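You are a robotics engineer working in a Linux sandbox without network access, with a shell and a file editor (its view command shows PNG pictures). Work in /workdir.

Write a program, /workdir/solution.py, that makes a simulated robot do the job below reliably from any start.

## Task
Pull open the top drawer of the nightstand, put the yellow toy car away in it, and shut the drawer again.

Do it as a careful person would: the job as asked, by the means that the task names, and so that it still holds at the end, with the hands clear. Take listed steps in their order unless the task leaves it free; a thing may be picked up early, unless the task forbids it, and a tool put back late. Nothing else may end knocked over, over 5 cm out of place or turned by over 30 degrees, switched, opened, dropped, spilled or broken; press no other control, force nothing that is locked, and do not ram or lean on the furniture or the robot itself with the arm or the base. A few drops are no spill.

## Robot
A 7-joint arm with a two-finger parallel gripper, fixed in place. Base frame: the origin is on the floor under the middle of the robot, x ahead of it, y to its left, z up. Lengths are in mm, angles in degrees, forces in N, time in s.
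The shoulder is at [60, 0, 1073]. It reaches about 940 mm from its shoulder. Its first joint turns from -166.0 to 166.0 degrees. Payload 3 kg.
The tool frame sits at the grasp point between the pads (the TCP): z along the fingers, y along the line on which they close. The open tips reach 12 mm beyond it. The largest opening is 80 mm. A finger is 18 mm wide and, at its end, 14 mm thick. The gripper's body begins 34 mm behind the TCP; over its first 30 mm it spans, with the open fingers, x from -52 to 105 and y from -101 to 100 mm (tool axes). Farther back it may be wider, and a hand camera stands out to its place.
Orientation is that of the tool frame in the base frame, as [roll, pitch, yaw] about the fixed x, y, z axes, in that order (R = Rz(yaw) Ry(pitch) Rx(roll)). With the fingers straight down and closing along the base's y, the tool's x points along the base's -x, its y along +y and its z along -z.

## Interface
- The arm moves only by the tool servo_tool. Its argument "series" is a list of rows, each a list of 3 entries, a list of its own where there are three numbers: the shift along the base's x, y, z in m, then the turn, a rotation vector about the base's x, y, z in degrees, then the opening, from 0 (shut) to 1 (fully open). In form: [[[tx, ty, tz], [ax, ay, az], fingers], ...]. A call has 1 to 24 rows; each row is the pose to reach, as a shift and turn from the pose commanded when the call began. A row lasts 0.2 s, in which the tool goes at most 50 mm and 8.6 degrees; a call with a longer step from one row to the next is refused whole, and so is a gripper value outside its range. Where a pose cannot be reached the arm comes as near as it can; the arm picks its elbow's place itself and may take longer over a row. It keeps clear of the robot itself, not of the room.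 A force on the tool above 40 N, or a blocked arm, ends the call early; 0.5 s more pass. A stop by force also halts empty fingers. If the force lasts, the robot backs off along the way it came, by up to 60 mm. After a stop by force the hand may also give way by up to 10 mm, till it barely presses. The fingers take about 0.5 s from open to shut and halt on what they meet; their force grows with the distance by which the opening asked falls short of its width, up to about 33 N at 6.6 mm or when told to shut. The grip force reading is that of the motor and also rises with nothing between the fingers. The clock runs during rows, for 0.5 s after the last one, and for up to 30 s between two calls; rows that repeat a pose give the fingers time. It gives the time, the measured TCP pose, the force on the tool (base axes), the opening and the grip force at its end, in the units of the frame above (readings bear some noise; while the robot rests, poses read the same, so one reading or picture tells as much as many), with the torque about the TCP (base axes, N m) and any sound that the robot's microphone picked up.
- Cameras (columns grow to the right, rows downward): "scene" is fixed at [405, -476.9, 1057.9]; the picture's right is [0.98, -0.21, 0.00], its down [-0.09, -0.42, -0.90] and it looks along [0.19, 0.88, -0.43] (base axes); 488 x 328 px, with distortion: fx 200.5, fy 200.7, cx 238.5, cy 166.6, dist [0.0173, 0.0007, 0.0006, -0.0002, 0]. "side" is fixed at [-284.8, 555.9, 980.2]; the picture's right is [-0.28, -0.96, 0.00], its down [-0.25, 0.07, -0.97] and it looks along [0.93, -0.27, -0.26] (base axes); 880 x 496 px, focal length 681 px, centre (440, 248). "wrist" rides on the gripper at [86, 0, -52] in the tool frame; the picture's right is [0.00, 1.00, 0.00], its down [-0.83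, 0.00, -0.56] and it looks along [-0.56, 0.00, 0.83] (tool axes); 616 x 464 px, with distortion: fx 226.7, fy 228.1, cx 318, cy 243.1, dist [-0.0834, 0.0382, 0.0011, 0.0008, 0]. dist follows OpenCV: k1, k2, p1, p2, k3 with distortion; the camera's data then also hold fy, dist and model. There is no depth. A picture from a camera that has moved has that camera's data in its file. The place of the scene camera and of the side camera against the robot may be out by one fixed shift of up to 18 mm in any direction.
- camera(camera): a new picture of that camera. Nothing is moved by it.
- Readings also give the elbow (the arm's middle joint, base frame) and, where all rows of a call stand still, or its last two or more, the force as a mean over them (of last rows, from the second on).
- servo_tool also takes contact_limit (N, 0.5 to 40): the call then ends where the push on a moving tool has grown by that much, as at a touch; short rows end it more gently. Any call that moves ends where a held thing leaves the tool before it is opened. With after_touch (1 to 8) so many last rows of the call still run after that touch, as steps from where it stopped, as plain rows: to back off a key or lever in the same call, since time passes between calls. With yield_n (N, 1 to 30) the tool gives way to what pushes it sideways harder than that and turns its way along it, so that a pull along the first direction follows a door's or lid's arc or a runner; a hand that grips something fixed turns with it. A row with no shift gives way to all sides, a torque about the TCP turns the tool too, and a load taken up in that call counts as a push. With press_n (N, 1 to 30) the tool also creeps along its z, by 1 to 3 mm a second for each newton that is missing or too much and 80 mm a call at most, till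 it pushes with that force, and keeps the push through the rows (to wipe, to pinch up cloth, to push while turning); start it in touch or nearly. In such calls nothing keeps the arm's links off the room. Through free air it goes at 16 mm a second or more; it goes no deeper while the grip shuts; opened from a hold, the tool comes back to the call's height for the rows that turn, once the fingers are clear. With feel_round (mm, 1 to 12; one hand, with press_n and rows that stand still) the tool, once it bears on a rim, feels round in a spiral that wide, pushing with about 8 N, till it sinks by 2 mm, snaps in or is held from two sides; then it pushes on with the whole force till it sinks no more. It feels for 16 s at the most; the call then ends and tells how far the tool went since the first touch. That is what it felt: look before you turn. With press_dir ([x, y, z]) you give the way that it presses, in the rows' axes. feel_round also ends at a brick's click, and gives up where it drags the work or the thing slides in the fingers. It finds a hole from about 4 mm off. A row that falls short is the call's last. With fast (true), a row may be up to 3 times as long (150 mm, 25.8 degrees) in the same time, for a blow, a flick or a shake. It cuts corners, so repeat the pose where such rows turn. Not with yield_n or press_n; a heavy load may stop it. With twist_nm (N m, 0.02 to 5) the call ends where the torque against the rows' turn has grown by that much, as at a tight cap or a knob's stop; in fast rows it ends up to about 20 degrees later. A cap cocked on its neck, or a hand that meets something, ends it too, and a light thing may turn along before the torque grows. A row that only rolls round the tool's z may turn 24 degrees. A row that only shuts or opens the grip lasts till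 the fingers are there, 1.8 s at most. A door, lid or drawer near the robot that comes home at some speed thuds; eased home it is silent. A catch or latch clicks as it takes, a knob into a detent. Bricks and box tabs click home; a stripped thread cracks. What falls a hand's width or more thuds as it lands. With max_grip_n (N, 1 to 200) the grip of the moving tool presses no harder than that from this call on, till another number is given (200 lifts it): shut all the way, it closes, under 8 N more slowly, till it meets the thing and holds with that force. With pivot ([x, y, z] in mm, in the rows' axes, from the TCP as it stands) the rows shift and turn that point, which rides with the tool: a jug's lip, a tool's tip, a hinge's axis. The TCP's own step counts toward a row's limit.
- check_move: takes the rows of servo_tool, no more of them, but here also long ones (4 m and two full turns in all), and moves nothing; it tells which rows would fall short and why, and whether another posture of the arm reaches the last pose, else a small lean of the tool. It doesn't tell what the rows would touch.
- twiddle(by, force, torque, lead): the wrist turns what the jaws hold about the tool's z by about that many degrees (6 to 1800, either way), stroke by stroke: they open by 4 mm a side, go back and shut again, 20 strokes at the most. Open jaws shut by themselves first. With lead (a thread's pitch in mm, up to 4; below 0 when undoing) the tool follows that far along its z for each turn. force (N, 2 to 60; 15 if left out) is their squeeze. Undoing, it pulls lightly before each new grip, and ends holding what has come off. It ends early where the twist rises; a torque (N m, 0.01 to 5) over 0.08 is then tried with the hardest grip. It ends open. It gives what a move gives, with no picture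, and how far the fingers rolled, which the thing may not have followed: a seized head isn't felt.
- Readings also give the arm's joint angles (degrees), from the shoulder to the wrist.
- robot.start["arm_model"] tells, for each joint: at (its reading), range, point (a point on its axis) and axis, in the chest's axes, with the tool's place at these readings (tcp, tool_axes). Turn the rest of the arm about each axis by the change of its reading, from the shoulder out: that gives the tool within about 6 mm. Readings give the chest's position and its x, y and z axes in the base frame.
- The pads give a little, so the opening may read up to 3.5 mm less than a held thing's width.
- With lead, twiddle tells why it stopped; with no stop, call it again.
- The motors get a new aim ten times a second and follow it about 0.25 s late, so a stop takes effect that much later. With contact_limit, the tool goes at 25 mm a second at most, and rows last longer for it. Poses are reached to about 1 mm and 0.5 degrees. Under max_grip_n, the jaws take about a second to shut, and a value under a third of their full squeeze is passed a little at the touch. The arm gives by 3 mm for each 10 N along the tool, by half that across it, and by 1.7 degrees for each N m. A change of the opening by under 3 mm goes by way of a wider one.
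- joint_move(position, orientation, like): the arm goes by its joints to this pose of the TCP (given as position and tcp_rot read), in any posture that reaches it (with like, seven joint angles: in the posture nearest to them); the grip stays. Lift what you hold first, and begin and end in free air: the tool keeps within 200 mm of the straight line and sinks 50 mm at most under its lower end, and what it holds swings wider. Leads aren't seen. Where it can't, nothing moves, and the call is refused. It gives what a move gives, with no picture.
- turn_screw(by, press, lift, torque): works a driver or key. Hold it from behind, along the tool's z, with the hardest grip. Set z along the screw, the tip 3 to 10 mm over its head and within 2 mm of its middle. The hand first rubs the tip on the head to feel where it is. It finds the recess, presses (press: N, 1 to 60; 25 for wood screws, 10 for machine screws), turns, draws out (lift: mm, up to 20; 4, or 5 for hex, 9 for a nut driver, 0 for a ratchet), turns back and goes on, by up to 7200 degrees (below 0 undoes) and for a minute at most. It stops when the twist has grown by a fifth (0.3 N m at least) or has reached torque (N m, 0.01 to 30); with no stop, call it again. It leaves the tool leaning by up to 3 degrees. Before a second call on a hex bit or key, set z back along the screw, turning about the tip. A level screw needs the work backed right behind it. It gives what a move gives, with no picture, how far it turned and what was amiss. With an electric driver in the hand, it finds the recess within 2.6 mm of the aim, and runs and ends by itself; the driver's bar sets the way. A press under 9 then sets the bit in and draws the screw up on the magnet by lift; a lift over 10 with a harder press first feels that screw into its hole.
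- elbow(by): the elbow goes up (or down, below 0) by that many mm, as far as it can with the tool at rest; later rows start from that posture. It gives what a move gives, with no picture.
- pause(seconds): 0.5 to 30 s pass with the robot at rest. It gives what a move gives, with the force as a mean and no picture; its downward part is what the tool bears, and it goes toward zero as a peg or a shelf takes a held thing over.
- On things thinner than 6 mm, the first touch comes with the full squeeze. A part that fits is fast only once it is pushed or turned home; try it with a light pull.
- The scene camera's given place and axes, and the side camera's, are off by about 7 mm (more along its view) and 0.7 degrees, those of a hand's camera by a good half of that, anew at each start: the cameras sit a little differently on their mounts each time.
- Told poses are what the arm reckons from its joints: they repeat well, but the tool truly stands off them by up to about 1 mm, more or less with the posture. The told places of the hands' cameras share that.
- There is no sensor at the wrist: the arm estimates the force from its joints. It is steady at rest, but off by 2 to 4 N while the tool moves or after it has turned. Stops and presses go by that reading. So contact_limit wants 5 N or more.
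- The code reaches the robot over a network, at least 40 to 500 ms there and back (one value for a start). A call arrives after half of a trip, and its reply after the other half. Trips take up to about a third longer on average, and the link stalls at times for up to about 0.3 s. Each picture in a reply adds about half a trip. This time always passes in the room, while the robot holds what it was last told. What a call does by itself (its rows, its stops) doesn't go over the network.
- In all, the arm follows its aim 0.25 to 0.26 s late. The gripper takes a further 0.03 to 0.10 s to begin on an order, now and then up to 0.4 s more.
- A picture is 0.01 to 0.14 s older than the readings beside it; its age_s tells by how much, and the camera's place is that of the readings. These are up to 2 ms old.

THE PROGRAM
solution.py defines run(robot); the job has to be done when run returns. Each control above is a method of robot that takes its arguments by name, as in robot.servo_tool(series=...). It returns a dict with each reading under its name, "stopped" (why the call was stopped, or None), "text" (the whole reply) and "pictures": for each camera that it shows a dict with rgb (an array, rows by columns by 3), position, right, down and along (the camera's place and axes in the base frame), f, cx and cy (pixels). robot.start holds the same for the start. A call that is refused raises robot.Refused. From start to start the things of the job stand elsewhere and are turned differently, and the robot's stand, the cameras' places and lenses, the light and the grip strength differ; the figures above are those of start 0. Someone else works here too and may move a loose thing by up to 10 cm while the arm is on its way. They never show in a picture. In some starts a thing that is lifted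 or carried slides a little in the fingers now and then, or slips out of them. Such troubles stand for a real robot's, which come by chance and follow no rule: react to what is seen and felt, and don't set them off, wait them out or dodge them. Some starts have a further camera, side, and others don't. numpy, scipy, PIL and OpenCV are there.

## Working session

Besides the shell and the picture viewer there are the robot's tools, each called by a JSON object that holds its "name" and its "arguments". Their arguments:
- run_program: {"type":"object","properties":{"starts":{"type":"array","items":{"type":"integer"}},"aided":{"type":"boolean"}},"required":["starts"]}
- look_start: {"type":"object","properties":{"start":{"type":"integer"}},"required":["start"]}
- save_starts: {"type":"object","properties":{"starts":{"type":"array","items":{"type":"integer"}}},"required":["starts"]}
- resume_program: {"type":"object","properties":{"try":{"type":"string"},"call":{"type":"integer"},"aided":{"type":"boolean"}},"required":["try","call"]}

Start 0 reads:
t: 0.0
position: [293.4, 446.4, 983.4]
tcp_rot: [-180.0, 0.0, -180.0]
wrist_force: [0.0, 0.0, 0.0]
wrist_torque: [0.0, 0.0, 0.0]
width: 80.0
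grip_force: 0.0
joint angles: [62.4, -0.9, 0.0, 133.6, 0.0, 47.3, 62.4]
elbow: [96.1, 69.1, 1389.9]
chest position: [-0.2, -0.1, 1072.9]
chest axes: [[1.0, 0.0, 0.0], [0.0, 1.0, 0.0], [0.0, 0.0, 1.0]]
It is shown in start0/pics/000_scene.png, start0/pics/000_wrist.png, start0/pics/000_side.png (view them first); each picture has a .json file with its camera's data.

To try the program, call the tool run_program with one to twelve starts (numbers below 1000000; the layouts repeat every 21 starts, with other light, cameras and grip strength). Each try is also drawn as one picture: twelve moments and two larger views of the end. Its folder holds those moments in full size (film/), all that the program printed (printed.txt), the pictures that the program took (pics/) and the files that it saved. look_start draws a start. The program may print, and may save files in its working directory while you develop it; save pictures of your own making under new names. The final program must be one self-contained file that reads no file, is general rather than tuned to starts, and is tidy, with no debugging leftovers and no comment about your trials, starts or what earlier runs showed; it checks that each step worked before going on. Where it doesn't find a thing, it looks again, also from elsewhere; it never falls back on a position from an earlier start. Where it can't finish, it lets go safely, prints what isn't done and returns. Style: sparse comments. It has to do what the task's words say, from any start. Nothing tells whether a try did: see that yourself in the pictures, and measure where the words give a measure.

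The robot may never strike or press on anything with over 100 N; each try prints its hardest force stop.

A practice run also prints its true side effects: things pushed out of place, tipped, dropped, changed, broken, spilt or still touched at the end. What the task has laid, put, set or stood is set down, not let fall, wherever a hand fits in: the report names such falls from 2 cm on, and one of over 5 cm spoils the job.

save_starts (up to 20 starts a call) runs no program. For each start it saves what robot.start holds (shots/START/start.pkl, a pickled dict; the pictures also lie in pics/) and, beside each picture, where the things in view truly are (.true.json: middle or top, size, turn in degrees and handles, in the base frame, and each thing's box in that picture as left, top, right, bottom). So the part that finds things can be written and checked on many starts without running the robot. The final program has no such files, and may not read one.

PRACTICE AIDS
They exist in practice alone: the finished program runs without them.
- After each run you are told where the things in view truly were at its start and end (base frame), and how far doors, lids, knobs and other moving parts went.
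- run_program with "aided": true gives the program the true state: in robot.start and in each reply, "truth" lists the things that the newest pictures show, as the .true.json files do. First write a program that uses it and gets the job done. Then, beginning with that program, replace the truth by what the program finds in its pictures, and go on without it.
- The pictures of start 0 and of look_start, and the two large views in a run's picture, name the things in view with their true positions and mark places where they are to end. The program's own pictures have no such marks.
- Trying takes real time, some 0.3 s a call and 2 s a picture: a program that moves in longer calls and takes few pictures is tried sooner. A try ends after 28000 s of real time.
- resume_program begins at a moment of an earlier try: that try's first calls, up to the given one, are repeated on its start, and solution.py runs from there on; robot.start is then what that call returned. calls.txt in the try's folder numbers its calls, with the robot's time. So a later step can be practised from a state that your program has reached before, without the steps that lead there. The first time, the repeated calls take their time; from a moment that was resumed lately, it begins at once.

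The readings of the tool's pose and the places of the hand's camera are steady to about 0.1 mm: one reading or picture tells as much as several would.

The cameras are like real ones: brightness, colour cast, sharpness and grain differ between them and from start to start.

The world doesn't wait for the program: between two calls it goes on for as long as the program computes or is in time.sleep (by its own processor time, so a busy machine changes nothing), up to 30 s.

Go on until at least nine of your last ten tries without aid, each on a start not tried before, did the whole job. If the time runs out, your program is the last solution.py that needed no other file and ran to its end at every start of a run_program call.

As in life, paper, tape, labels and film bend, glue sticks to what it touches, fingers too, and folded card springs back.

```bash
cd /workdir && ls -laR . | head -50 && cat start0/pics/*.json; nproc; free -g; python3 -c "import cv2, numpy, scipy; print(cv2.__version__, numpy.__version__, scipy.__version__)"; pip list 2>/dev/null
```

```text
.:
total 16
drwxr-xr-x  4 agent agent 4096 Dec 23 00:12 .
drwxr-xr-x 22 root  root  4096 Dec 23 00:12 ..
drwxr-xr-x  2 agent agent 4096 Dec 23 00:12 pics
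drwxr-xr-x  3 agent agent 4096 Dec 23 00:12 start0

./pics:
total 8
drwxr-xr-x 2 agent agent 4096 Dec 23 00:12 .
drwxr-xr-x 4 agent agent 4096 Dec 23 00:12 ..

./start0:
total 12
drwxr-xr-x 3 agent agent 4096 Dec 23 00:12 .
drwxr-xr-x 4 agent agent 4096 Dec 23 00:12 ..
drwxr-xr-x 2 agent agent 4096 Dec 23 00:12 pics

./start0/pics:
total 1316
drwxr-xr-x 2 agent agent   4096 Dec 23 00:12 .
drwxr-xr-x 3 agent agent   4096 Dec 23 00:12 ..
-rw-r--r-- 1 agent agent    275 Jan  1  1970 000_scene.json
-rw-r--r-- 1 agent agent 227645 Jan  1  1970 000_scene.png
-rw-r--r-- 1 agent agent    197 Jan  1  1970 000_side.json
-rw-r--r-- 1 agent agent 667161 Jan  1  1970 000_side.png
-rw-r--r-- 1 agent agent    270 Jan  1  1970 000_wrist.json
-rw-r--r-- 1 agent agent 430039 Jan  1  1970 000_wrist.png
{"position": [405.0, -476.9, 1057.9], "right": [0.9773, -0.2118, 0.0], "down": [-0.0905, -0.4175, -0.9042], "along": [0.1915, 0.8836, -0.4272], "f": 200.5, "cx": 238.5, "cy": 166.6, "fy": 200.7, "dist": [0.0173, 0.0007, 0.0006, -0.0002, 0], "model": "radial", "age_s": 0.029}{"position": [-284.8, 555.9, 980.2], "right": [-0.2782, -0.9605, 0.0], "down": [-0.2475, 0.0717, -0.9662], "along": [0.9281, -0.2688, -0.2577], "f": 681.4, "cx": 440.0, "cy": 248.0, "age_s": 0.046}{"position": [206.7, 446.5, 1035.4], "right": [-0.0003, 1.0, 0.0009], "down": [0.8257, -0.0002, 0.5642], "along": [0.5642, 0.001, -0.8257], "f": 226.7, "cx": 318.0, "cy": 243.1, "fy": 228.1, "dist": [-0.0834, 0.0382, 0.0011, 0.0008, 0], "model": "radial", "age_s": 0.03}2
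               total        used        free      shared  buff/cache   available
Mem:               3           0           3           0           0           3
Swap:              0           0           0
4.12.0 2.3.5 1.16.1
```

View /workdir/start0/pics/000_scene.png

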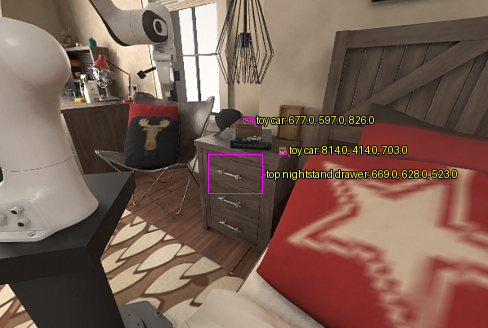

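View /workdir/start0/pics/000_wrist.png

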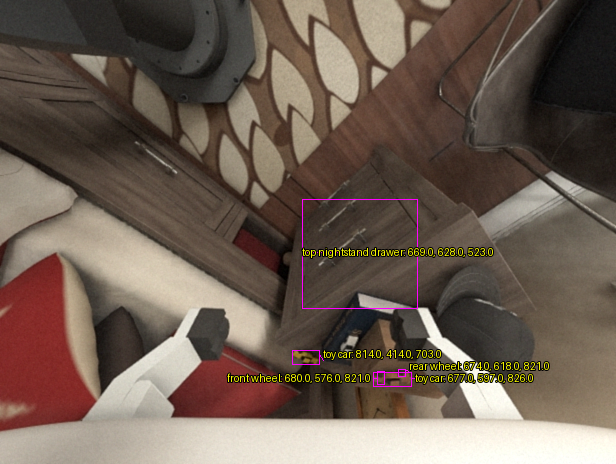

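View /workdir/start0/pics/000_side.png

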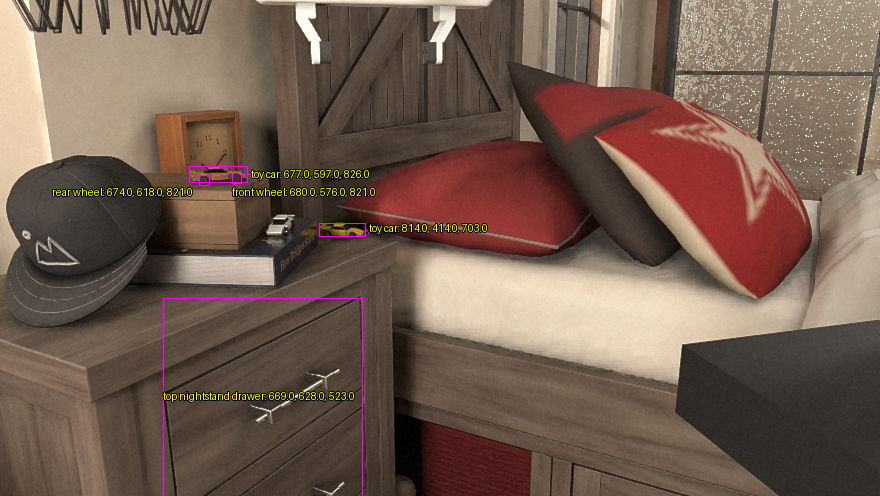

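{"name": "save_starts", "arguments": {"starts": [0,1,2,3,4,5,6,7,8,9,10,11,12,13,14,15,16,17,18,19]}}

```text
shots/0: start.pkl, pics/000_scene.true.json, pics/000_wrist.true.json, pics/000_side.true.json
shots/1: start.pkl, pics/000_scene.true.json, pics/000_wrist.true.json, pics/000_side.true.json
shots/2: start.pkl, pics/000_scene.true.json, pics/000_wrist.true.json, pics/000_side.true.json
shots/3: start.pkl, pics/000_scene.true.json, pics/000_wrist.true.json, pics/000_side.true.json
shots/4: start.pkl, pics/000_scene.true.json, pics/000_wrist.true.json, pics/000_side.true.json
shots/5: start.pkl, pics/000_scene.true.json, pics/000_wrist.true.json, pics/000_side.true.json
shots/6: start.pkl, pics/000_scene.true.json, pics/000_wrist.true.json, pics/000_side.true.json
shots/7: start.pkl, pics/000_scene.true.json, pics/000_wrist.true.json, pics/000_side.true.json
shots/8: start.pkl, pics/000_scene.true.json, pics/000_wrist.true.json, pics/000_side.true.json
shots/9: start.pkl, pics/000_scene.true.json, pics/000_wrist.true.json, pics/000_side.true.json
shots/10: start.pkl, pics/000_scene.true.json, pics/000_wrist.true.json, pics/000_side.true.json
shots/11: start.pkl, pics/000_scene.true.json, pics/000_wrist.true.json, pics/000_side.true.json
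shots/12: start.pkl, pics/000_scene.true.json, pics/000_wrist.true.json, pics/000_side.true.json
shots/13: start.pkl, pics/000_scene.true.json, pics/000_wrist.true.json, pics/000_side.true.json
shots/14: start.pkl, pics/000_scene.true.json, pics/000_wrist.true.json, pics/000_side.true.json
shots/15: start.pkl, pics/000_scene.true.json, pics/000_wrist.true.json, pics/000_side.true.json
shots/16: start.pkl, pics/000_scene.true.json, pics/000_wrist.true.json, pics/000_side.true.json
shots/17: start.pkl, pics/000_scene.true.json, pics/000_wrist.true.json, pics/000_side.true.json
shots/18: start.pkl, pics/000_scene.true.json, pics/000_wrist.true.json, pics/000_side.true.json
shots/19: start.pkl, pics/000_scene.true.json, pics/000_wrist.true.json, pics/000_side.true.json
```

{"name": "save_starts", "arguments": {"starts": [20,21,22,23,24,25,26,27,28,29,30,31,32,33,34,35,36,37,38,39]}}

```text
shots/20: start.pkl, pics/000_scene.true.json, pics/000_wrist.true.json, pics/000_side.true.json
shots/21: start.pkl, pics/000_scene.true.json, pics/000_wrist.true.json, pics/000_side.true.json
shots/22: start.pkl, pics/000_scene.true.json, pics/000_wrist.true.json, pics/000_side.true.json
shots/23: start.pkl, pics/000_scene.true.json, pics/000_wrist.true.json, pics/000_side.true.json
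shots/24: start.pkl, pics/000_scene.true.json, pics/000_wrist.true.json, pics/000_side.true.json
shots/25: start.pkl, pics/000_scene.true.json, pics/000_wrist.true.json, pics/000_side.true.json
shots/26: start.pkl, pics/000_scene.true.json, pics/000_wrist.true.json, pics/000_side.true.json
shots/27: start.pkl, pics/000_scene.true.json, pics/000_wrist.true.json, pics/000_side.true.json
shots/28: start.pkl, pics/000_scene.true.json, pics/000_wrist.true.json, pics/000_side.true.json
shots/29: start.pkl, pics/000_scene.true.json, pics/000_wrist.true.json, pics/000_side.true.json
shots/30: start.pkl, pics/000_scene.true.json, pics/000_wrist.true.json, pics/000_side.true.json
shots/31: start.pkl, pics/000_scene.true.json, pics/000_wrist.true.json, pics/000_side.true.json
shots/32: start.pkl, pics/000_scene.true.json, pics/000_wrist.true.json, pics/000_side.true.json
shots/33: start.pkl, pics/000_scene.true.json, pics/000_wrist.true.json, pics/000_side.true.json
shots/34: start.pkl, pics/000_scene.true.json, pics/000_wrist.true.json, pics/000_side.true.json
shots/35: start.pkl, pics/000_scene.true.json, pics/000_wrist.true.json, pics/000_side.true.json
shots/36: start.pkl, pics/000_scene.true.json, pics/000_wrist.true.json, pics/000_side.true.json
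shots/37: start.pkl, pics/000_scene.true.json, pics/000_wrist.true.json, pics/000_side.true.json
shots/38: start.pkl, pics/000_scene.true.json, pics/000_wrist.true.json, pics/000_side.true.json
shots/39: start.pkl, pics/000_scene.true.json, pics/000_wrist.true.json, pics/000_side.true.json
```

```bash
cd /workdir && cat shots/0/pics/*.true.json; python3 -c "
import pickle
s=pickle.load(open('shots/0/start.pkl','rb'))
for k,v in s.items():
    if k=='pictures':
        for c,p in v.items(): print(c,{a:(b if a!='rgb' else b.shape) for a,b in p.items()})
    else: print(k,':',v)
"
```

```text
{"time_s": 0.0, "things": [{"name": "top nightstand drawer", "centre": [669.0, 628.0, 523.0], "handles": [[555.0, 514.0, 542.0]], "moves": "slides", "axis": [-0.71, -0.71, 0.0], "now": -0.0, "shut_open": [0.0, 250.0], "box": [208, 154, 262, 193]}, {"name": "toy car", "centre": [814.0, 414.0, 703.0], "size": [72.0, 28.0, 16.0], "yaw": -114.0, "tilt": 0, "foot_top_z": [695.0, 711.0], "box": [279, 147, 285, 154]}, {"name": "front wheel", "centre": [680.0, 576.0, 821.0], "moves": "turns", "axis": [0.99, 0.12, 0.0], "pivot": [680.0, 576.0, 821.0], "now": -0.0, "shut_open": [0.0, 360.0]}, {"name": "toy car", "centre": [677.0, 597.0, 826.0], "size": [72.0, 28.0, 16.0], "yaw": -83.0, "tilt": 0, "foot_top_z": [818.0, 834.0], "box": [243, 118, 252, 123]}, {"name": "rear wheel", "centre": [674.0, 618.0, 821.0], "moves": "turns", "axis": [0.99, 0.12, 0.0], "pivot": [674.0, 618.0, 821.0], "now": -0.0, "shut_open": [0.0, 360.0]}]}{"time_s": 0.0, "things": [{"name": "top nightstand drawer", "centre": [669.0, 628.0, 523.0], "handles": [[555.0, 514.0, 542.0]], "moves": "slides", "axis": [-0.71, -0.71, 0.0], "now": -0.0, "shut_open": [0.0, 250.0], "box": [163, 298, 362, 496]}, {"name": "toy car", "centre":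 [814.0, 414.0, 703.0], "size": [72.0, 28.0, 16.0], "yaw": -114.0, "tilt": 0, "foot_top_z": [695.0, 711.0], "box": [319, 223, 365, 236]}, {"name": "front wheel", "centre": [680.0, 576.0, 821.0], "moves": "turns", "axis": [0.99, 0.12, 0.0], "pivot": [680.0, 576.0, 821.0], "now": -0.0, "shut_open": [0.0, 360.0], "box": [232, 171, 241, 183]}, {"name": "toy car", "centre": [677.0, 597.0, 826.0], "size": [72.0, 28.0, 16.0], "yaw": -83.0, "tilt": 0, "foot_top_z": [818.0, 834.0], "box": [189, 166, 247, 182]}, {"name": "rear wheel", "centre": [674.0, 618.0, 821.0], "moves": "turns", "axis": [0.99, 0.12, 0.0], "pivot": [674.0, 618.0, 821.0], "now": -0.0, "shut_open": [0.0, 360.0], "box": [199, 175, 209, 185]}]}{"time_s": 0.0, "things": [{"name": "top nightstand drawer", "centre": [669.0, 628.0, 523.0], "handles": [[555.0, 514.0, 542.0]], "moves": "slides", "axis": [-0.71, -0.71, 0.0], "now": -0.0, "shut_open": [0.0, 250.0], "box": [302, 199, 417, 308]}, {"name": "toy car", "centre": [814.0, 414.0, 703.0], "size": [72.0, 28.0, 16.0], "yaw": -114.0, "tilt": 0, "foot_top_z": [695.0, 711.0], "box": [292, 350, 319, 364]}, {"name": "front wheel", "centre": [680.0, 576.0, 821.0], "moves": "turns", "axis": [0.99, 0.12, 0.0], "pivot": [680.0, 576.0, 821.0], "now": -0.0, "shut_open": [0.0, 360.0], "box": [377, 371, 384, 384]}, {"name": "toy car", "centre": [677.0, 597.0, 826.0], "size": [72.0, 28.0, 16.0], "yaw": -83.0, "tilt": 0, "foot_top_z": [818.0, 834.0], "box": [373, 372, 411, 386]}, {"name": "rear wheel", "centre": [674.0, 618.0, 821.0], "moves": "turns", "axis": [0.99, 0.12, 0.0], "pivot": [674.0, 618.0, 821.0], "now": -0.0, "shut_open": [0.0, 360.0], "box": [398, 369, 405, 376]}]}stopped : None
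text : t: 0.0
position: [293.4, 446.4, 983.4]
tcp_rot: [-180.0, 0.0, -180.0]
wrist_force: [0.0, 0.0, 0.0]
wrist_torque: [0.0, 0.0, 0.0]
width: 80.0
grip_force: 0.0
joint angles: [62.4, -0.9, 0.0, 133.6, 0.0, 47.3, 62.4]
elbow: [96.1, 69.1, 1389.9]
chest position: [-0.2, -0.1, 1072.9]
chest axes: [[1.0, 0.0, 0.0], [0.0, 1.0, 0.0], [0.0, 0.0, 1.0]]
t : 0.0
position : [293.4, 446.4, 983.4]
tcp_rot : [-180.0, 0.0, -180.0]
wrist_force : [0.0, 0.0, 0.0]
wrist_torque : [0.0, 0.0, 0.0]
width : 80.0
grip_force : 0.0
joint angles : [62.4, -0.9, 0.0, 133.6, 0.0, 47.3, 62.4]
elbow : [96.1, 69.1, 1389.9]
chest position : [-0.2, -0.1, 1072.9]
chest axes : [[1.0, 0.0, 0.0], [0.0, 1.0, 0.0], [0.0, 0.0, 1.0]]
scene {'position': array([ 405. , -476.9, 1057.9]), 'right': array([ 0.9773, -0.2118,  0.    ]), 'down': array([-0.0905, -0.4175, -0.9042]), 'along': array([ 0.1915,  0.8836, -0.4272]), 'f': 200.5, 'cx': 238.5, 'cy': 166.6, 'fy': 200.7, 'dist': array([ 0.0173,  0.0007,  0.0006, -0.0002,  0.    ]), 'model': 'radial', 'age_s': 0.029, 'rgb': (328, 488, 3)}
wrist {'position': array([ 206.7,  446.5, 1035.4]), 'right': array([-3.e-04,  1.e+00,  9.e-04]), 'down': array([ 8.257e-01, -2.000e-04,  5.642e-01]), 'along': array([ 0.5642,  0.001 , -0.8257]), 'f': 226.7, 'cx': 318.0, 'cy': 243.1, 'fy': 228.1, 'dist': array([-0.0834,  0.0382,  0.0011,  0.0008,  0.    ]), 'model': 'radial', 'age_s': 0.03, 'rgb': (464, 616, 3)}
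side {'position': array([-284.8,  555.9,  980.2]), 'right': array([-0.2782, -0.9605,  0.    ]), 'down': array([-0.2475,  0.0717, -0.9662]), 'along': array([ 0.9281, -0.2688, -0.2577]), 'f': 681.4, 'cx': 440.0, 'cy': 248.0, 'age_s': 0.046, 'rgb': (496, 880, 3)}
arm_model : {'at': [62.43, -0.87, -0.03, 133.58, -0.04, 47.33, 62.39], 'range': [[-164.0, 164.0], [-99.0, 99.0], [-164.0, 164.0], [6.0, 174.0], [-164.0, 164.0], [-33.0, 179.0], [-209.0, 119.0]], 'point': [[60.0, 0.0, 0.0], [60.0, 0.0, 0.0], [57.8, -4.3, 316.0], [96.0, 68.8, 317.2], [252.6, 368.5, 117.4], [252.6, 368.5, 117.4], [293.3, 446.5, 10.4]], 'axis': [[0.0, 0.0, 1.0], [-0.8865, 0.4628, 0.0], [-0.0071, -0.0135, 0.9999], [-0.8863, 0.4632, 0.0], [0.3404, 0.6513, -0.6782], [-0.8865, 0.4628, -0.0005], [0.0002, -0.0007, -1.0]], 'slides': [False, False, False, False, False, False, False], 'tcp': [293.4, 446.4, -89.6], 'tool_axes': [[-1.0, -0.0007, -0.0002], [-0.0007, 1.0, -0.0007], [0.0002, -0.0007, -1.0]]}
```

```bash
cd /workdir && mkdir -p dev && cat > dev/summ.py <<'E'
import pickle,json,glob,numpy as np
for i in range(40):
    s=pickle.load(open(f'shots/{i}/start.pkl','rb'))
    th={}
    for f in glob.glob(f'shots/{i}/pics/*.true.json'):
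        for t in json.load(open(f))['things']:
            th[(t['name'],tuple(t['centre']))]=t
    print(i,list(s['pictures']),s['position'],s['tcp_rot'],s['chest position'], s['pictures']['wrist']['rgb'].shape, s['pictures']['wrist']['f'], s['pictures']['scene']['position'])
    for t in th.values():
        if 'wheel' in t['name']: continue
        print('    ',t['name'],t['centre'],t.get('handles',''),t.get('axis',''),t.get('yaw',''),t.get('size',''),t.get('now',''),t.get('shut_open',''))
E
python3 dev/summ.py
```

```text
0 ['scene', 'wrist', 'side'] [293.4, 446.4, 983.4] [-180.0, 0.0, -180.0] [-0.2, -0.1, 1072.9] (464, 616, 3) 226.7 [ 405.  -476.9 1057.9]
     top nightstand drawer [669.0, 628.0, 523.0] [[555.0, 514.0, 542.0]] [-0.71, -0.71, 0.0]   -0.0 [0.0, 250.0]
     toy car [814.0, 414.0, 703.0]   -114.0 [72.0, 28.0, 16.0]  
     toy car [677.0, 597.0, 826.0]   -83.0 [72.0, 28.0, 16.0]  
1 ['scene', 'wrist', 'side'] [449.2, -183.6, 913.3] [180.0, 0.0, -179.9] [0.1, -0.1, 1073.1] (464, 616, 3) 226.7 [  60.3 -476.3 1064.8]
     top nightstand drawer [867.0, 71.0, 523.0] [[706.0, 71.0, 542.0]] [-1.0, 0.0, 0.0]   -0.0 [0.0, 250.0]
     toy car [866.0, -180.0, 703.0]   146.0 [72.0, 28.0, 16.0]  
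     toy car [806.0, -22.0, 747.0]   118.0 [72.0, 28.0, 16.0]  
2 ['scene', 'wrist', 'side'] [504.5, 85.6, 956.7] [180.0, 0.0, 179.9] [0.1, -0.0, 1072.9] (464, 616, 3) 226.7 [  65.2  484.5 1214.5]
     top nightstand drawer [917.0, 21.0, 523.0] [[756.0, 21.0, 542.0]] [-1.0, 0.0, 0.0]   -0.0 [0.0, 250.0]
     toy car [800.0, -222.0, 703.0]   -161.0 [72.0, 28.0, 16.0]  
     toy car [901.0, -7.0, 826.0]   -128.0 [72.0, 28.0, 16.0]  
     toy car [856.0, -72.0, 747.0]   118.0 [72.0, 28.0, 16.0]  
3 ['scene', 'wrist', 'side'] [67.5, 451.9, 929.6] [-180.0, 0.0, -179.9] [-0.1, -0.0, 1073.0] (464, 616, 3) 226.7 [ 405.9 -474.5 1067.5]
     top nightstand drawer [668.0, 699.0, 523.0] [[555.0, 585.0, 542.0]] [-0.71, -0.71, 0.0]   -0.0 [0.0, 250.0]
     toy car [795.0, 456.0, 703.0]   -149.0 [72.0, 28.0, 16.0]  
4 ['scene', 'wrist', 'side'] [392.5, -308.7, 988.4] [-179.9, 0.0, 180.0] [-0.0, -0.1, 1073.0] (464, 616, 3) 226.7 [ 233.6  480.3 1058.4]
     top nightstand drawer [867.0, 71.0, 523.0] [[706.0, 71.0, 542.0]] [-1.0, 0.0, 0.0]   -0.0 [0.0, 250.0]
     toy car [872.0, -177.0, 703.0]   24.0 [72.0, 28.0, 16.0]  
     star cushion [289.0, -605.0, 755.0]      
5 ['scene', 'wrist', 'side'] [376.0, -180.0, 997.1] [180.0, 0.0, -180.0] [0.1, -0.0, 1073.0] (464, 616, 3) 226.7 [  69.2  485.5 1218.8]
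     top nightstand drawer [592.0, -633.0, 523.0] [[479.0, -520.0, 542.0]] [-0.71, 0.71, 0.0]   -0.0 [0.0, 250.0]
     toy car [349.0, -743.0, 703.0]   -145.0 [72.0, 28.0, 16.0]  
6 ['scene', 'wrist', 'side'] [519.3, -177.6, 908.5] [-180.0, 0.0, -180.0] [-0.0, -0.0, 1072.9] (464, 616, 3) 226.7 [  67.  -632.5 1059.6]
     top nightstand drawer [775.0, 451.0, 523.0] [[661.0, 337.0, 542.0]] [-0.71, -0.71, 0.0]   -0.0 [0.0, 250.0]
     toy car [880.0, 205.0, 703.0]   -133.0 [72.0, 28.0, 16.0]  
     star cushion [845.0, -436.0, 755.0]      
7 ['scene', 'wrist', 'side'] [534.4, -126.2, 905.7] [-180.0, 0.0, -180.0] [0.0, 0.1, 1072.9] (464, 616, 3) 226.7 [  61.   629.9 1056.4]
     top nightstand drawer [867.0, -29.0, 523.0] [[706.0, -29.0, 542.0]] [-1.0, 0.0, 0.0]   -0.0 [0.0, 250.0]
     toy car [863.0, -272.0, 703.0]   -107.0 [72.0, 28.0, 16.0]  
     toy car [806.0, -122.0, 747.0]   118.0 [72.0, 28.0, 16.0]  
     toy car [851.0, -57.0, 826.0]   -128.0 [72.0, 28.0, 16.0]  
     wooden lid [914.0, -33.0, 806.0]   -65.0 [140.0, 224.0, 17.0]  
     big book [899.0, -62.0, 713.0]   -65.0 [220.0, 280.0, 44.0]  
     wooden box [914.0, -33.0, 768.0]   -65.0 [140.0, 224.0, 66.0]  
8 ['scene', 'wrist', 'side'] [477.5, 84.1, 955.0] [-180.0, -0.1, -180.0] [-0.0, -0.0, 1073.0] (464, 616, 3) 226.7 [  67.1  483.4 1058.2]
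     top nightstand drawer [917.0, 21.0, 523.0] [[756.0, 21.0, 542.0]] [-1.0, 0.0, 0.0]   -0.0 [0.0, 250.0]
     toy car [811.0, -226.0, 703.0]   -113.0 [72.0, 28.0, 16.0]  
9 ['scene', 'wrist', 'side'] [442.8, -153.2, 948.1] [180.0, 0.0, 180.0] [-0.0, 0.3, 1073.0] (464, 616, 3) 226.7 [  55.4 -631.7 1211.1]
     top nightstand drawer [775.0, 239.0, 523.0] [[661.0, 125.0, 542.0]] [-0.71, -0.71, 0.0]   -0.0 [0.0, 250.0]
     toy car [933.0, 72.0, 703.0]   57.0 [72.0, 28.0, 16.0]  
10 ['scene', 'wrist', 'side'] [440.9, 274.5, 985.4] [-180.0, 0.0, -180.0] [0.1, -0.0, 1073.1] (464, 616, 3) 226.7 [  65.9  631.2 1220.5]
     top nightstand drawer [867.0, 21.0, 523.0] [[706.0, 21.0, 542.0]] [-1.0, 0.0, 0.0]   -0.0 [0.0, 250.0]
     toy car [804.0, -221.0, 703.0]   117.0 [72.0, 28.0, 16.0]  
11 ['scene', 'wrist', 'side'] [493.5, 264.3, 914.0] [180.0, 0.0, 179.9] [-0.0, -0.1, 1073.0] (464, 616, 3) 226.7 [  70.   487.2 1058.2]
     top nightstand drawer [917.0, 21.0, 523.0] [[756.0, 21.0, 542.0]] [-1.0, 0.0, 0.0]   -0.0 [0.0, 250.0]
     toy car [889.0, -228.0, 703.0]   -171.0 [72.0, 28.0, 16.0]  
12 ['scene', 'wrist', 'side'] [476.5, 89.4, 914.0] [180.0, 0.0, -179.9] [0.1, 0.0, 1072.9] (464, 616, 3) 226.7 [  63.8 -483.2 1054.6]
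     top nightstand drawer [775.0, 310.0, 523.0] [[661.0, 196.0, 542.0]] [-0.71, -0.71, 0.0]   -0.0 [0.0, 250.0]
     toy car [926.0, 122.0, 703.0]   91.0 [72.0, 28.0, 16.0]  
     toy car [783.0, 279.0, 826.0]   -83.0 [72.0, 28.0, 16.0]  
     toy car [797.0, 201.0, 747.0]   163.0 [72.0, 28.0, 16.0]  
     baseball cap [666.0, 446.0, 799.0]   -110.0 [165.0, 237.0, 102.0]  
     wooden lid [811.0, 341.0, 806.0]   -20.0 [140.0, 224.0, 17.0]  
     wooden box [811.0, 341.0, 768.0]   -20.0 [140.0, 224.0, 66.0]  
13 ['scene', 'wrist', 'side'] [521.2, 105.2, 974.8] [-180.0, 0.0, 180.0] [-0.1, 0.0, 1073.0] (464, 616, 3) 226.7 [  74.3  494.  1061.3]
     top nightstand drawer [867.0, 71.0, 523.0] [[706.0, 71.0, 542.0]] [-1.0, 0.0, 0.0]   -0.0 [0.0, 250.0]
     toy car [836.0, -167.0, 703.0]   11.0 [72.0, 28.0, 16.0]  
     toy car [851.0, 43.0, 826.0]   -128.0 [72.0, 28.0, 16.0]  
     toy car [806.0, -22.0, 747.0]   118.0 [72.0, 28.0, 16.0]  
     baseball cap [886.0, 244.0, 799.0]   -155.0 [165.0, 237.0, 102.0]  
     wooden lid [914.0, 67.0, 806.0]   -65.0 [140.0, 224.0, 17.0]  
14 ['scene', 'wrist', 'side'] [344.8, -316.3, 982.7] [180.0, 0.0, 180.0] [-0.0, 0.1, 1072.9] (464, 616, 3) 226.7 [  66.7 -493.9 1209.8]
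     top nightstand drawer [628.0, -669.0, 523.0] [[514.0, -555.0, 542.0]] [-0.71, 0.71, 0.0]   -0.0 [0.0, 250.0]
     toy car [423.0, -789.0, 703.0]   143.0 [72.0, 28.0, 16.0]  
15 ['scene', 'wrist', 'side'] [468.7, -125.3, 996.1] [-180.0, 0.0, 180.0] [0.1, -0.0, 1073.0] (464, 616, 3) 226.7 [ 405.   476.7 1058.2]
     top nightstand drawer [967.0, -29.0, 523.0] [[806.0, -29.0, 542.0]] [-1.0, 0.0, 0.0]   -0.0 [0.0, 250.0]
     toy car [852.0, -272.0, 703.0]   164.0 [72.0, 28.0, 16.0]  
16 ['scene', 'wrist', 'side'] [454.1, 276.5, 917.6] [-180.0, 0.0, -180.0] [0.2, 0.0, 1073.0] (464, 616, 3) 226.7 [ 241.  -486.9 1220.5]
     top nightstand drawer [775.0, 310.0, 523.0] [[661.0, 196.0, 542.0]] [-0.71, -0.71, 0.0]   -0.0 [0.0, 250.0]
     toy car [887.0, 105.0, 703.0]   -131.0 [72.0, 28.0, 16.0]  
     baseball cap [666.0, 446.0, 799.0]   -110.0 [165.0, 237.0, 102.0]  
     toy car [783.0, 279.0, 826.0]   -83.0 [72.0, 28.0, 16.0]  
     wooden lid [811.0, 341.0, 806.0]   -20.0 [140.0, 224.0, 17.0]  
     toy car [797.0, 201.0, 747.0]   163.0 [72.0, 28.0, 16.0]  
     wooden box [811.0, 341.0, 768.0]   -20.0 [140.0, 224.0, 66.0]  
     big book [821.0, 310.0, 713.0]   -20.0 [220.0, 280.0, 44.0]  
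     cage pendant [778.0, 382.0, 1248.0]   -45.0 [311.0, 312.0, 483.0]  
17 ['scene', 'wrist', 'side'] [456.3, -165.8, 956.4] [-180.0, 0.0, 180.0] [-0.0, 0.0, 1072.9] (464, 616, 3) 226.7 [ 238.9 -496.1 1211.4]
     top nightstand drawer [867.0, 71.0, 523.0] [[706.0, 71.0, 542.0]] [-1.0, 0.0, 0.0]   -0.0 [0.0, 250.0]
     toy car [917.0, -174.0, 703.0]   -119.0 [72.0, 28.0, 16.0]  
     toy car [806.0, -22.0, 747.0]   118.0 [72.0, 28.0, 16.0]  
18 ['scene', 'wrist', 'side'] [434.9, -308.8, 973.1] [-180.0, 0.0, 180.0] [0.1, 0.1, 1072.9] (464, 616, 3) 226.7 [  69.8  633.  1067.2]
     top nightstand drawer [867.0, 71.0, 523.0] [[706.0, 71.0, 542.0]] [-1.0, 0.0, 0.0]   -0.0 [0.0, 250.0]
     toy car [890.0, -160.0, 703.0]   5.0 [72.0, 28.0, 16.0]  
     star cushion [289.0, -605.0, 755.0]      
19 ['scene', 'wrist', 'side'] [501.8, 72.1, 910.0] [-180.0, 0.0, 180.0] [-0.1, 0.1, 1073.0] (464, 616, 3) 226.7 [  72.2 -488.8 1060.8]
     top nightstand drawer [668.0, 628.0, 523.0] [[555.0, 514.0, 542.0]] [-0.71, -0.71, 0.0]   -0.0 [0.0, 250.0]
     toy car [800.0, 413.0, 703.0]   -144.0 [72.0, 28.0, 16.0]  
     star cushion [739.0, -258.0, 755.0]      
20 ['scene', 'wrist', 'side'] [169.1, 413.5, 988.6] [-180.0, 0.0, -179.9] [-0.0, -0.0, 1072.9] (464, 616, 3) 226.7 [  62.5  637.2 1210. ]
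     top nightstand drawer [633.0, 734.0, 523.0] [[519.0, 620.0, 542.0]] [-0.71, -0.71, 0.0]   -0.0 [0.0, 250.0]
     toy car [732.0, 492.0, 703.0]   83.0 [72.0, 28.0, 16.0]  
21 ['scene', 'wrist', 'side'] [508.0, 234.7, 902.4] [180.0, 0.0, 180.0] [-0.2, 0.1, 1072.9] (464, 616, 3) 226.7 [  62.4 -636.4 1210.5]
     top nightstand drawer [668.0, 628.0, 523.0] [[555.0, 514.0, 542.0]] [-0.71, -0.71, 0.0]   -0.0 [0.0, 250.0]
     toy car [814.0, 414.0, 703.0]   -114.0 [72.0, 28.0, 16.0]  
     toy car [691.0, 520.0, 747.0]   163.0 [72.0, 28.0, 16.0]  
     toy car [677.0, 597.0, 826.0]   -83.0 [72.0, 28.0, 16.0]  
22 ['scene', 'wrist', 'side'] [439.8, 346.7, 944.1] [180.0, 0.0, 180.0] [-0.1, 0.1, 1073.0] (464, 616, 3) 226.7 [  71.8  647.2 1055. ]
     top nightstand drawer [867.0, 71.0, 523.0] [[706.0, 71.0, 542.0]] [-1.0, 0.0, 0.0]   -0.0 [0.0, 250.0]
     toy car [866.0, -180.0, 703.0]   146.0 [72.0, 28.0, 16.0]  
23 ['scene', 'wrist', 'side'] [448.8, -184.1, 940.9] [180.0, 0.0, 180.0] [0.0, -0.0, 1073.0] (464, 616, 3) 226.7 [  58.8 -478.3 1057.4]
     top nightstand drawer [917.0, 21.0, 523.0] [[756.0, 21.0, 542.0]] [-1.0, 0.0, 0.0]   -0.0 [0.0, 250.0]
     toy car [800.0, -222.0, 703.0]   -161.0 [72.0, 28.0, 16.0]  
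24 ['scene', 'wrist', 'side'] [416.7, 248.6, 952.3] [179.9, 0.0, -179.9] [0.1, 0.0, 1073.0] (464, 616, 3) 226.7 [  65.6  490.2 1210.6]
     top nightstand drawer [669.0, 698.0, 523.0] [[555.0, 585.0, 542.0]] [-0.71, -0.71, 0.0]   -0.0 [0.0, 250.0]
     toy car [795.0, 456.0, 703.0]   -149.0 [72.0, 28.0, 16.0]  
25 ['scene', 'wrist', 'side'] [343.8, -256.3, 946.5] [180.0, 0.0, 180.0] [-0.0, -0.2, 1073.0] (464, 616, 3) 226.7 [  54.9  626.4 1218.9]
     top nightstand drawer [867.0, 71.0, 523.0] [[706.0, 71.0, 542.0]] [-1.0, 0.0, 0.0]   -0.0 [0.0, 250.0]
     toy car [872.0, -177.0, 703.0]   24.0 [72.0, 28.0, 16.0]  
     star cushion [289.0, -605.0, 755.0]      
26 ['scene', 'wrist', 'side'] [-34.8, -398.3, 920.9] [180.0, 0.0, 180.0] [0.1, -0.2, 1072.9] (464, 616, 3) 226.7 [  56.3 -494.4 1204.3]
     top nightstand drawer [592.0, -633.0, 523.0] [[479.0, -520.0, 542.0]] [-0.71, 0.71, 0.0]   -0.0 [0.0, 250.0]
     toy car [349.0, -743.0, 703.0]   -145.0 [72.0, 28.0, 16.0]  
     star cushion [-294.0, -703.0, 755.0]      
27 ['scene', 'wrist', 'side'] [341.1, 388.2, 906.7] [180.0, 0.0, 180.0] [0.2, -0.1, 1073.0] (464, 616, 3) 226.7 [  48.8 -476.5 1217.6]
     top nightstand drawer [775.0, 451.0, 523.0] [[661.0, 337.0, 542.0]] [-0.71, -0.71, 0.0]   -0.0 [0.0, 250.0]
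     toy car [880.0, 205.0, 703.0]   -133.0 [72.0, 28.0, 16.0]  
     baseball cap [667.0, 587.0, 799.0]   -110.0 [165.0, 237.0, 102.0]  
28 ['scene', 'wrist', 'side'] [469.7, -222.0, 932.3] [180.0, 0.0, 180.0] [-0.1, 0.0, 1073.1] (464, 616, 3) 226.7 [ 240.2 -642.5 1214.2]
     top nightstand drawer [867.0, -29.0, 523.0] [[706.0, -29.0, 542.0]] [-1.0, 0.0, 0.0]   -0.0 [0.0, 250.0]
     toy car [863.0, -272.0, 703.0]   -107.0 [72.0, 28.0, 16.0]  
     toy car [806.0, -122.0, 747.0]   118.0 [72.0, 28.0, 16.0]  
     toy car [851.0, -57.0, 826.0]   -128.0 [72.0, 28.0, 16.0]  
29 ['scene', 'wrist', 'side'] [471.5, 116.5, 956.8] [-180.0, 0.1, -180.0] [-0.1, 0.1, 1073.1] (464, 616, 3) 226.7 [  72.6 -500.  1215.9]
     top nightstand drawer [917.0, 21.0, 523.0] [[756.0, 21.0, 542.0]] [-1.0, 0.0, 0.0]   -0.0 [0.0, 250.0]
     toy car [811.0, -226.0, 703.0]   -113.0 [72.0, 28.0, 16.0]  
30 ['scene', 'wrist', 'side'] [323.9, 375.1, 904.2] [-179.9, 0.0, -179.9] [0.1, -0.1, 1073.1] (464, 616, 3) 226.7 [ 413.6 -629.  1061.7]
     top nightstand drawer [775.0, 239.0, 523.0] [[661.0, 125.0, 542.0]] [-0.71, -0.71, 0.0]   -0.0 [0.0, 250.0]
     toy car [933.0, 72.0, 703.0]   57.0 [72.0, 28.0, 16.0]  
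     baseball cap [666.0, 375.0, 799.0]   -110.0 [165.0, 237.0, 102.0]  
31 ['scene', 'wrist', 'side'] [421.9, 120.9, 969.4] [180.0, -0.1, 179.9] [-0.1, -0.2, 1073.1] (464, 616, 3) 226.7 [ 230.4  478.5 1058.4]
     top nightstand drawer [867.0, 21.0, 523.0] [[706.0, 21.0, 542.0]] [-1.0, 0.0, 0.0]   -0.0 [0.0, 250.0]
     toy car [804.0, -221.0, 703.0]   117.0 [72.0, 28.0, 16.0]  
32 ['scene', 'wrist', 'side'] [467.7, -125.6, 919.9] [180.0, -0.1, -180.0] [0.0, 0.0, 1073.0] (464, 616, 3) 226.7 [ 239.6  488.3 1056.3]
     top nightstand drawer [917.0, 21.0, 523.0] [[756.0, 21.0, 542.0]] [-1.0, 0.0, 0.0]   -0.0 [0.0, 250.0]
     toy car [889.0, -228.0, 703.0]   -171.0 [72.0, 28.0, 16.0]  
     toy car [856.0, -72.0, 747.0]   118.0 [72.0, 28.0, 16.0]  
33 ['scene', 'wrist', 'side'] [455.5, 178.6, 909.7] [179.9, 0.1, -179.9] [0.1, -0.1, 1073.1] (464, 616, 3) 226.7 [  70.7 -636.7 1220.2]
     top nightstand drawer [775.0, 310.0, 523.0] [[661.0, 196.0, 542.0]] [-0.71, -0.71, 0.0]   -0.0 [0.0, 250.0]
     toy car [926.0, 122.0, 703.0]   91.0 [72.0, 28.0, 16.0]  
     toy car [783.0, 279.0, 826.0]   -83.0 [72.0, 28.0, 16.0]  
     baseball cap [666.0, 446.0, 799.0]   -110.0 [165.0, 237.0, 102.0]  
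     toy car [797.0, 201.0, 747.0]   163.0 [72.0, 28.0, 16.0]  
     wooden lid [811.0, 341.0, 806.0]   -20.0 [140.0, 224.0, 17.0]  
     wooden box [811.0, 341.0, 768.0]   -20.0 [140.0, 224.0, 66.0]  
     big book [821.0, 310.0, 713.0]   -20.0 [220.0, 280.0, 44.0]  
34 ['scene', 'wrist', 'side'] [456.1, -164.7, 897.4] [180.0, 0.0, -180.0] [0.1, 0.1, 1073.1] (464, 616, 3) 226.7 [  71.7  488.2 1060.3]
     top nightstand drawer [867.0, 71.0, 523.0] [[706.0, 71.0, 542.0]] [-1.0, 0.0, 0.0]   -0.0 [0.0, 250.0]
     toy car [836.0, -167.0, 703.0]   11.0 [72.0, 28.0, 16.0]  
     toy car [806.0, -22.0, 747.0]   118.0 [72.0, 28.0, 16.0]  
35 ['scene', 'wrist', 'side'] [198.2, -443.1, 937.8] [-180.0, 0.0, 180.0] [-0.0, -0.1, 1072.9] (464, 616, 3) 226.7 [ 404.2  624.2 1068. ]
     top nightstand drawer [628.0, -669.0, 523.0] [[514.0, -555.0, 542.0]] [-0.71, 0.71, 0.0]   -0.0 [0.0, 250.0]
     toy car [423.0, -789.0, 703.0]   143.0 [72.0, 28.0, 16.0]  
36 ['scene', 'wrist', 'side'] [517.3, 213.9, 890.6] [180.0, 0.0, 180.0] [-0.0, 0.1, 1073.1] (464, 616, 3) 226.7 [  73.4  645.4 1058.3]
     top nightstand drawer [967.0, -29.0, 523.0] [[806.0, -29.0, 542.0]] [-1.0, 0.0, 0.0]   -0.0 [0.0, 250.0]
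     toy car [852.0, -272.0, 703.0]   164.0 [72.0, 28.0, 16.0]  
37 ['scene', 'wrist', 'side'] [433.8, -92.3, 969.5] [-180.0, 0.0, -179.9] [0.0, 0.0, 1073.2] (464, 616, 3) 226.7 [ 240.8 -635.1 1223.7]
     top nightstand drawer [775.0, 310.0, 523.0] [[661.0, 196.0, 542.0]] [-0.71, -0.71, 0.0]   -0.0 [0.0, 250.0]
     toy car [887.0, 105.0, 703.0]   -131.0 [72.0, 28.0, 16.0]  
38 ['scene', 'wrist', 'side'] [441.3, 230.5, 951.6] [180.0, 0.0, 180.0] [-0.2, 0.3, 1073.1] (464, 616, 3) 226.7 [ 234.2  637.  1211.4]
     top nightstand drawer [867.0, 71.0, 523.0] [[706.0, 71.0, 542.0]] [-1.0, 0.0, 0.0]   -0.0 [0.0, 250.0]
     toy car [917.0, -174.0, 703.0]   -119.0 [72.0, 28.0, 16.0]  
39 ['scene', 'wrist', 'side'] [482.9, -47.4, 918.5] [180.0, 0.0, 180.0] [-0.1, -0.0, 1072.9] (464, 616, 3) 226.7 [  50.6  625.3 1060.4]
     top nightstand drawer [867.0, 71.0, 523.0] [[706.0, 71.0, 542.0]] [-1.0, 0.0, 0.0]   -0.0 [0.0, 250.0]
     toy car [890.0, -160.0, 703.0]   4.0 [72.0, 28.0, 16.0]  
     toy car [806.0, -22.0, 747.0]   118.0 [72.0, 28.0, 16.0]  
     toy car [851.0, 43.0, 826.0]   -128.0 [72.0, 28.0, 16.0]  
```

```bash
cd /workdir && cat > dev/mont.py <<'E'
import pickle,numpy as np,cv2,sys
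def mont(cam,ids,cols,out,scale=1):
    ims=[]
    for i in ids:
        s=pickle.load(open(f'shots/{i}/start.pkl','rb'))
        im=s['pictures'][cam]['rgb'][:,:,::-1].copy()
        im=cv2.resize(im,None,fx=scale,fy=scale,interpolation=cv2.INTER_AREA)
        cv2.putText(im,str(i),(5,20),0,0.7,(0,255,0),2)
        ims.append(im)
    while len(ims)%cols: ims.append(ims[0]*0)
    cv2.imwrite(out,np.vstack([np.hstack(ims[k:k+cols]) for k in range(0,len(ims),cols)]))
mont('scene',range(1,21),4,'dev/m_scene.png')
mont('wrist',range(1,21),4,'dev/m_wrist.png',0.75)
mont('side',range(1,21),4,'dev/m_side.png',0.55)
E
python3 dev/mont.py
```

```text
(no output)
```

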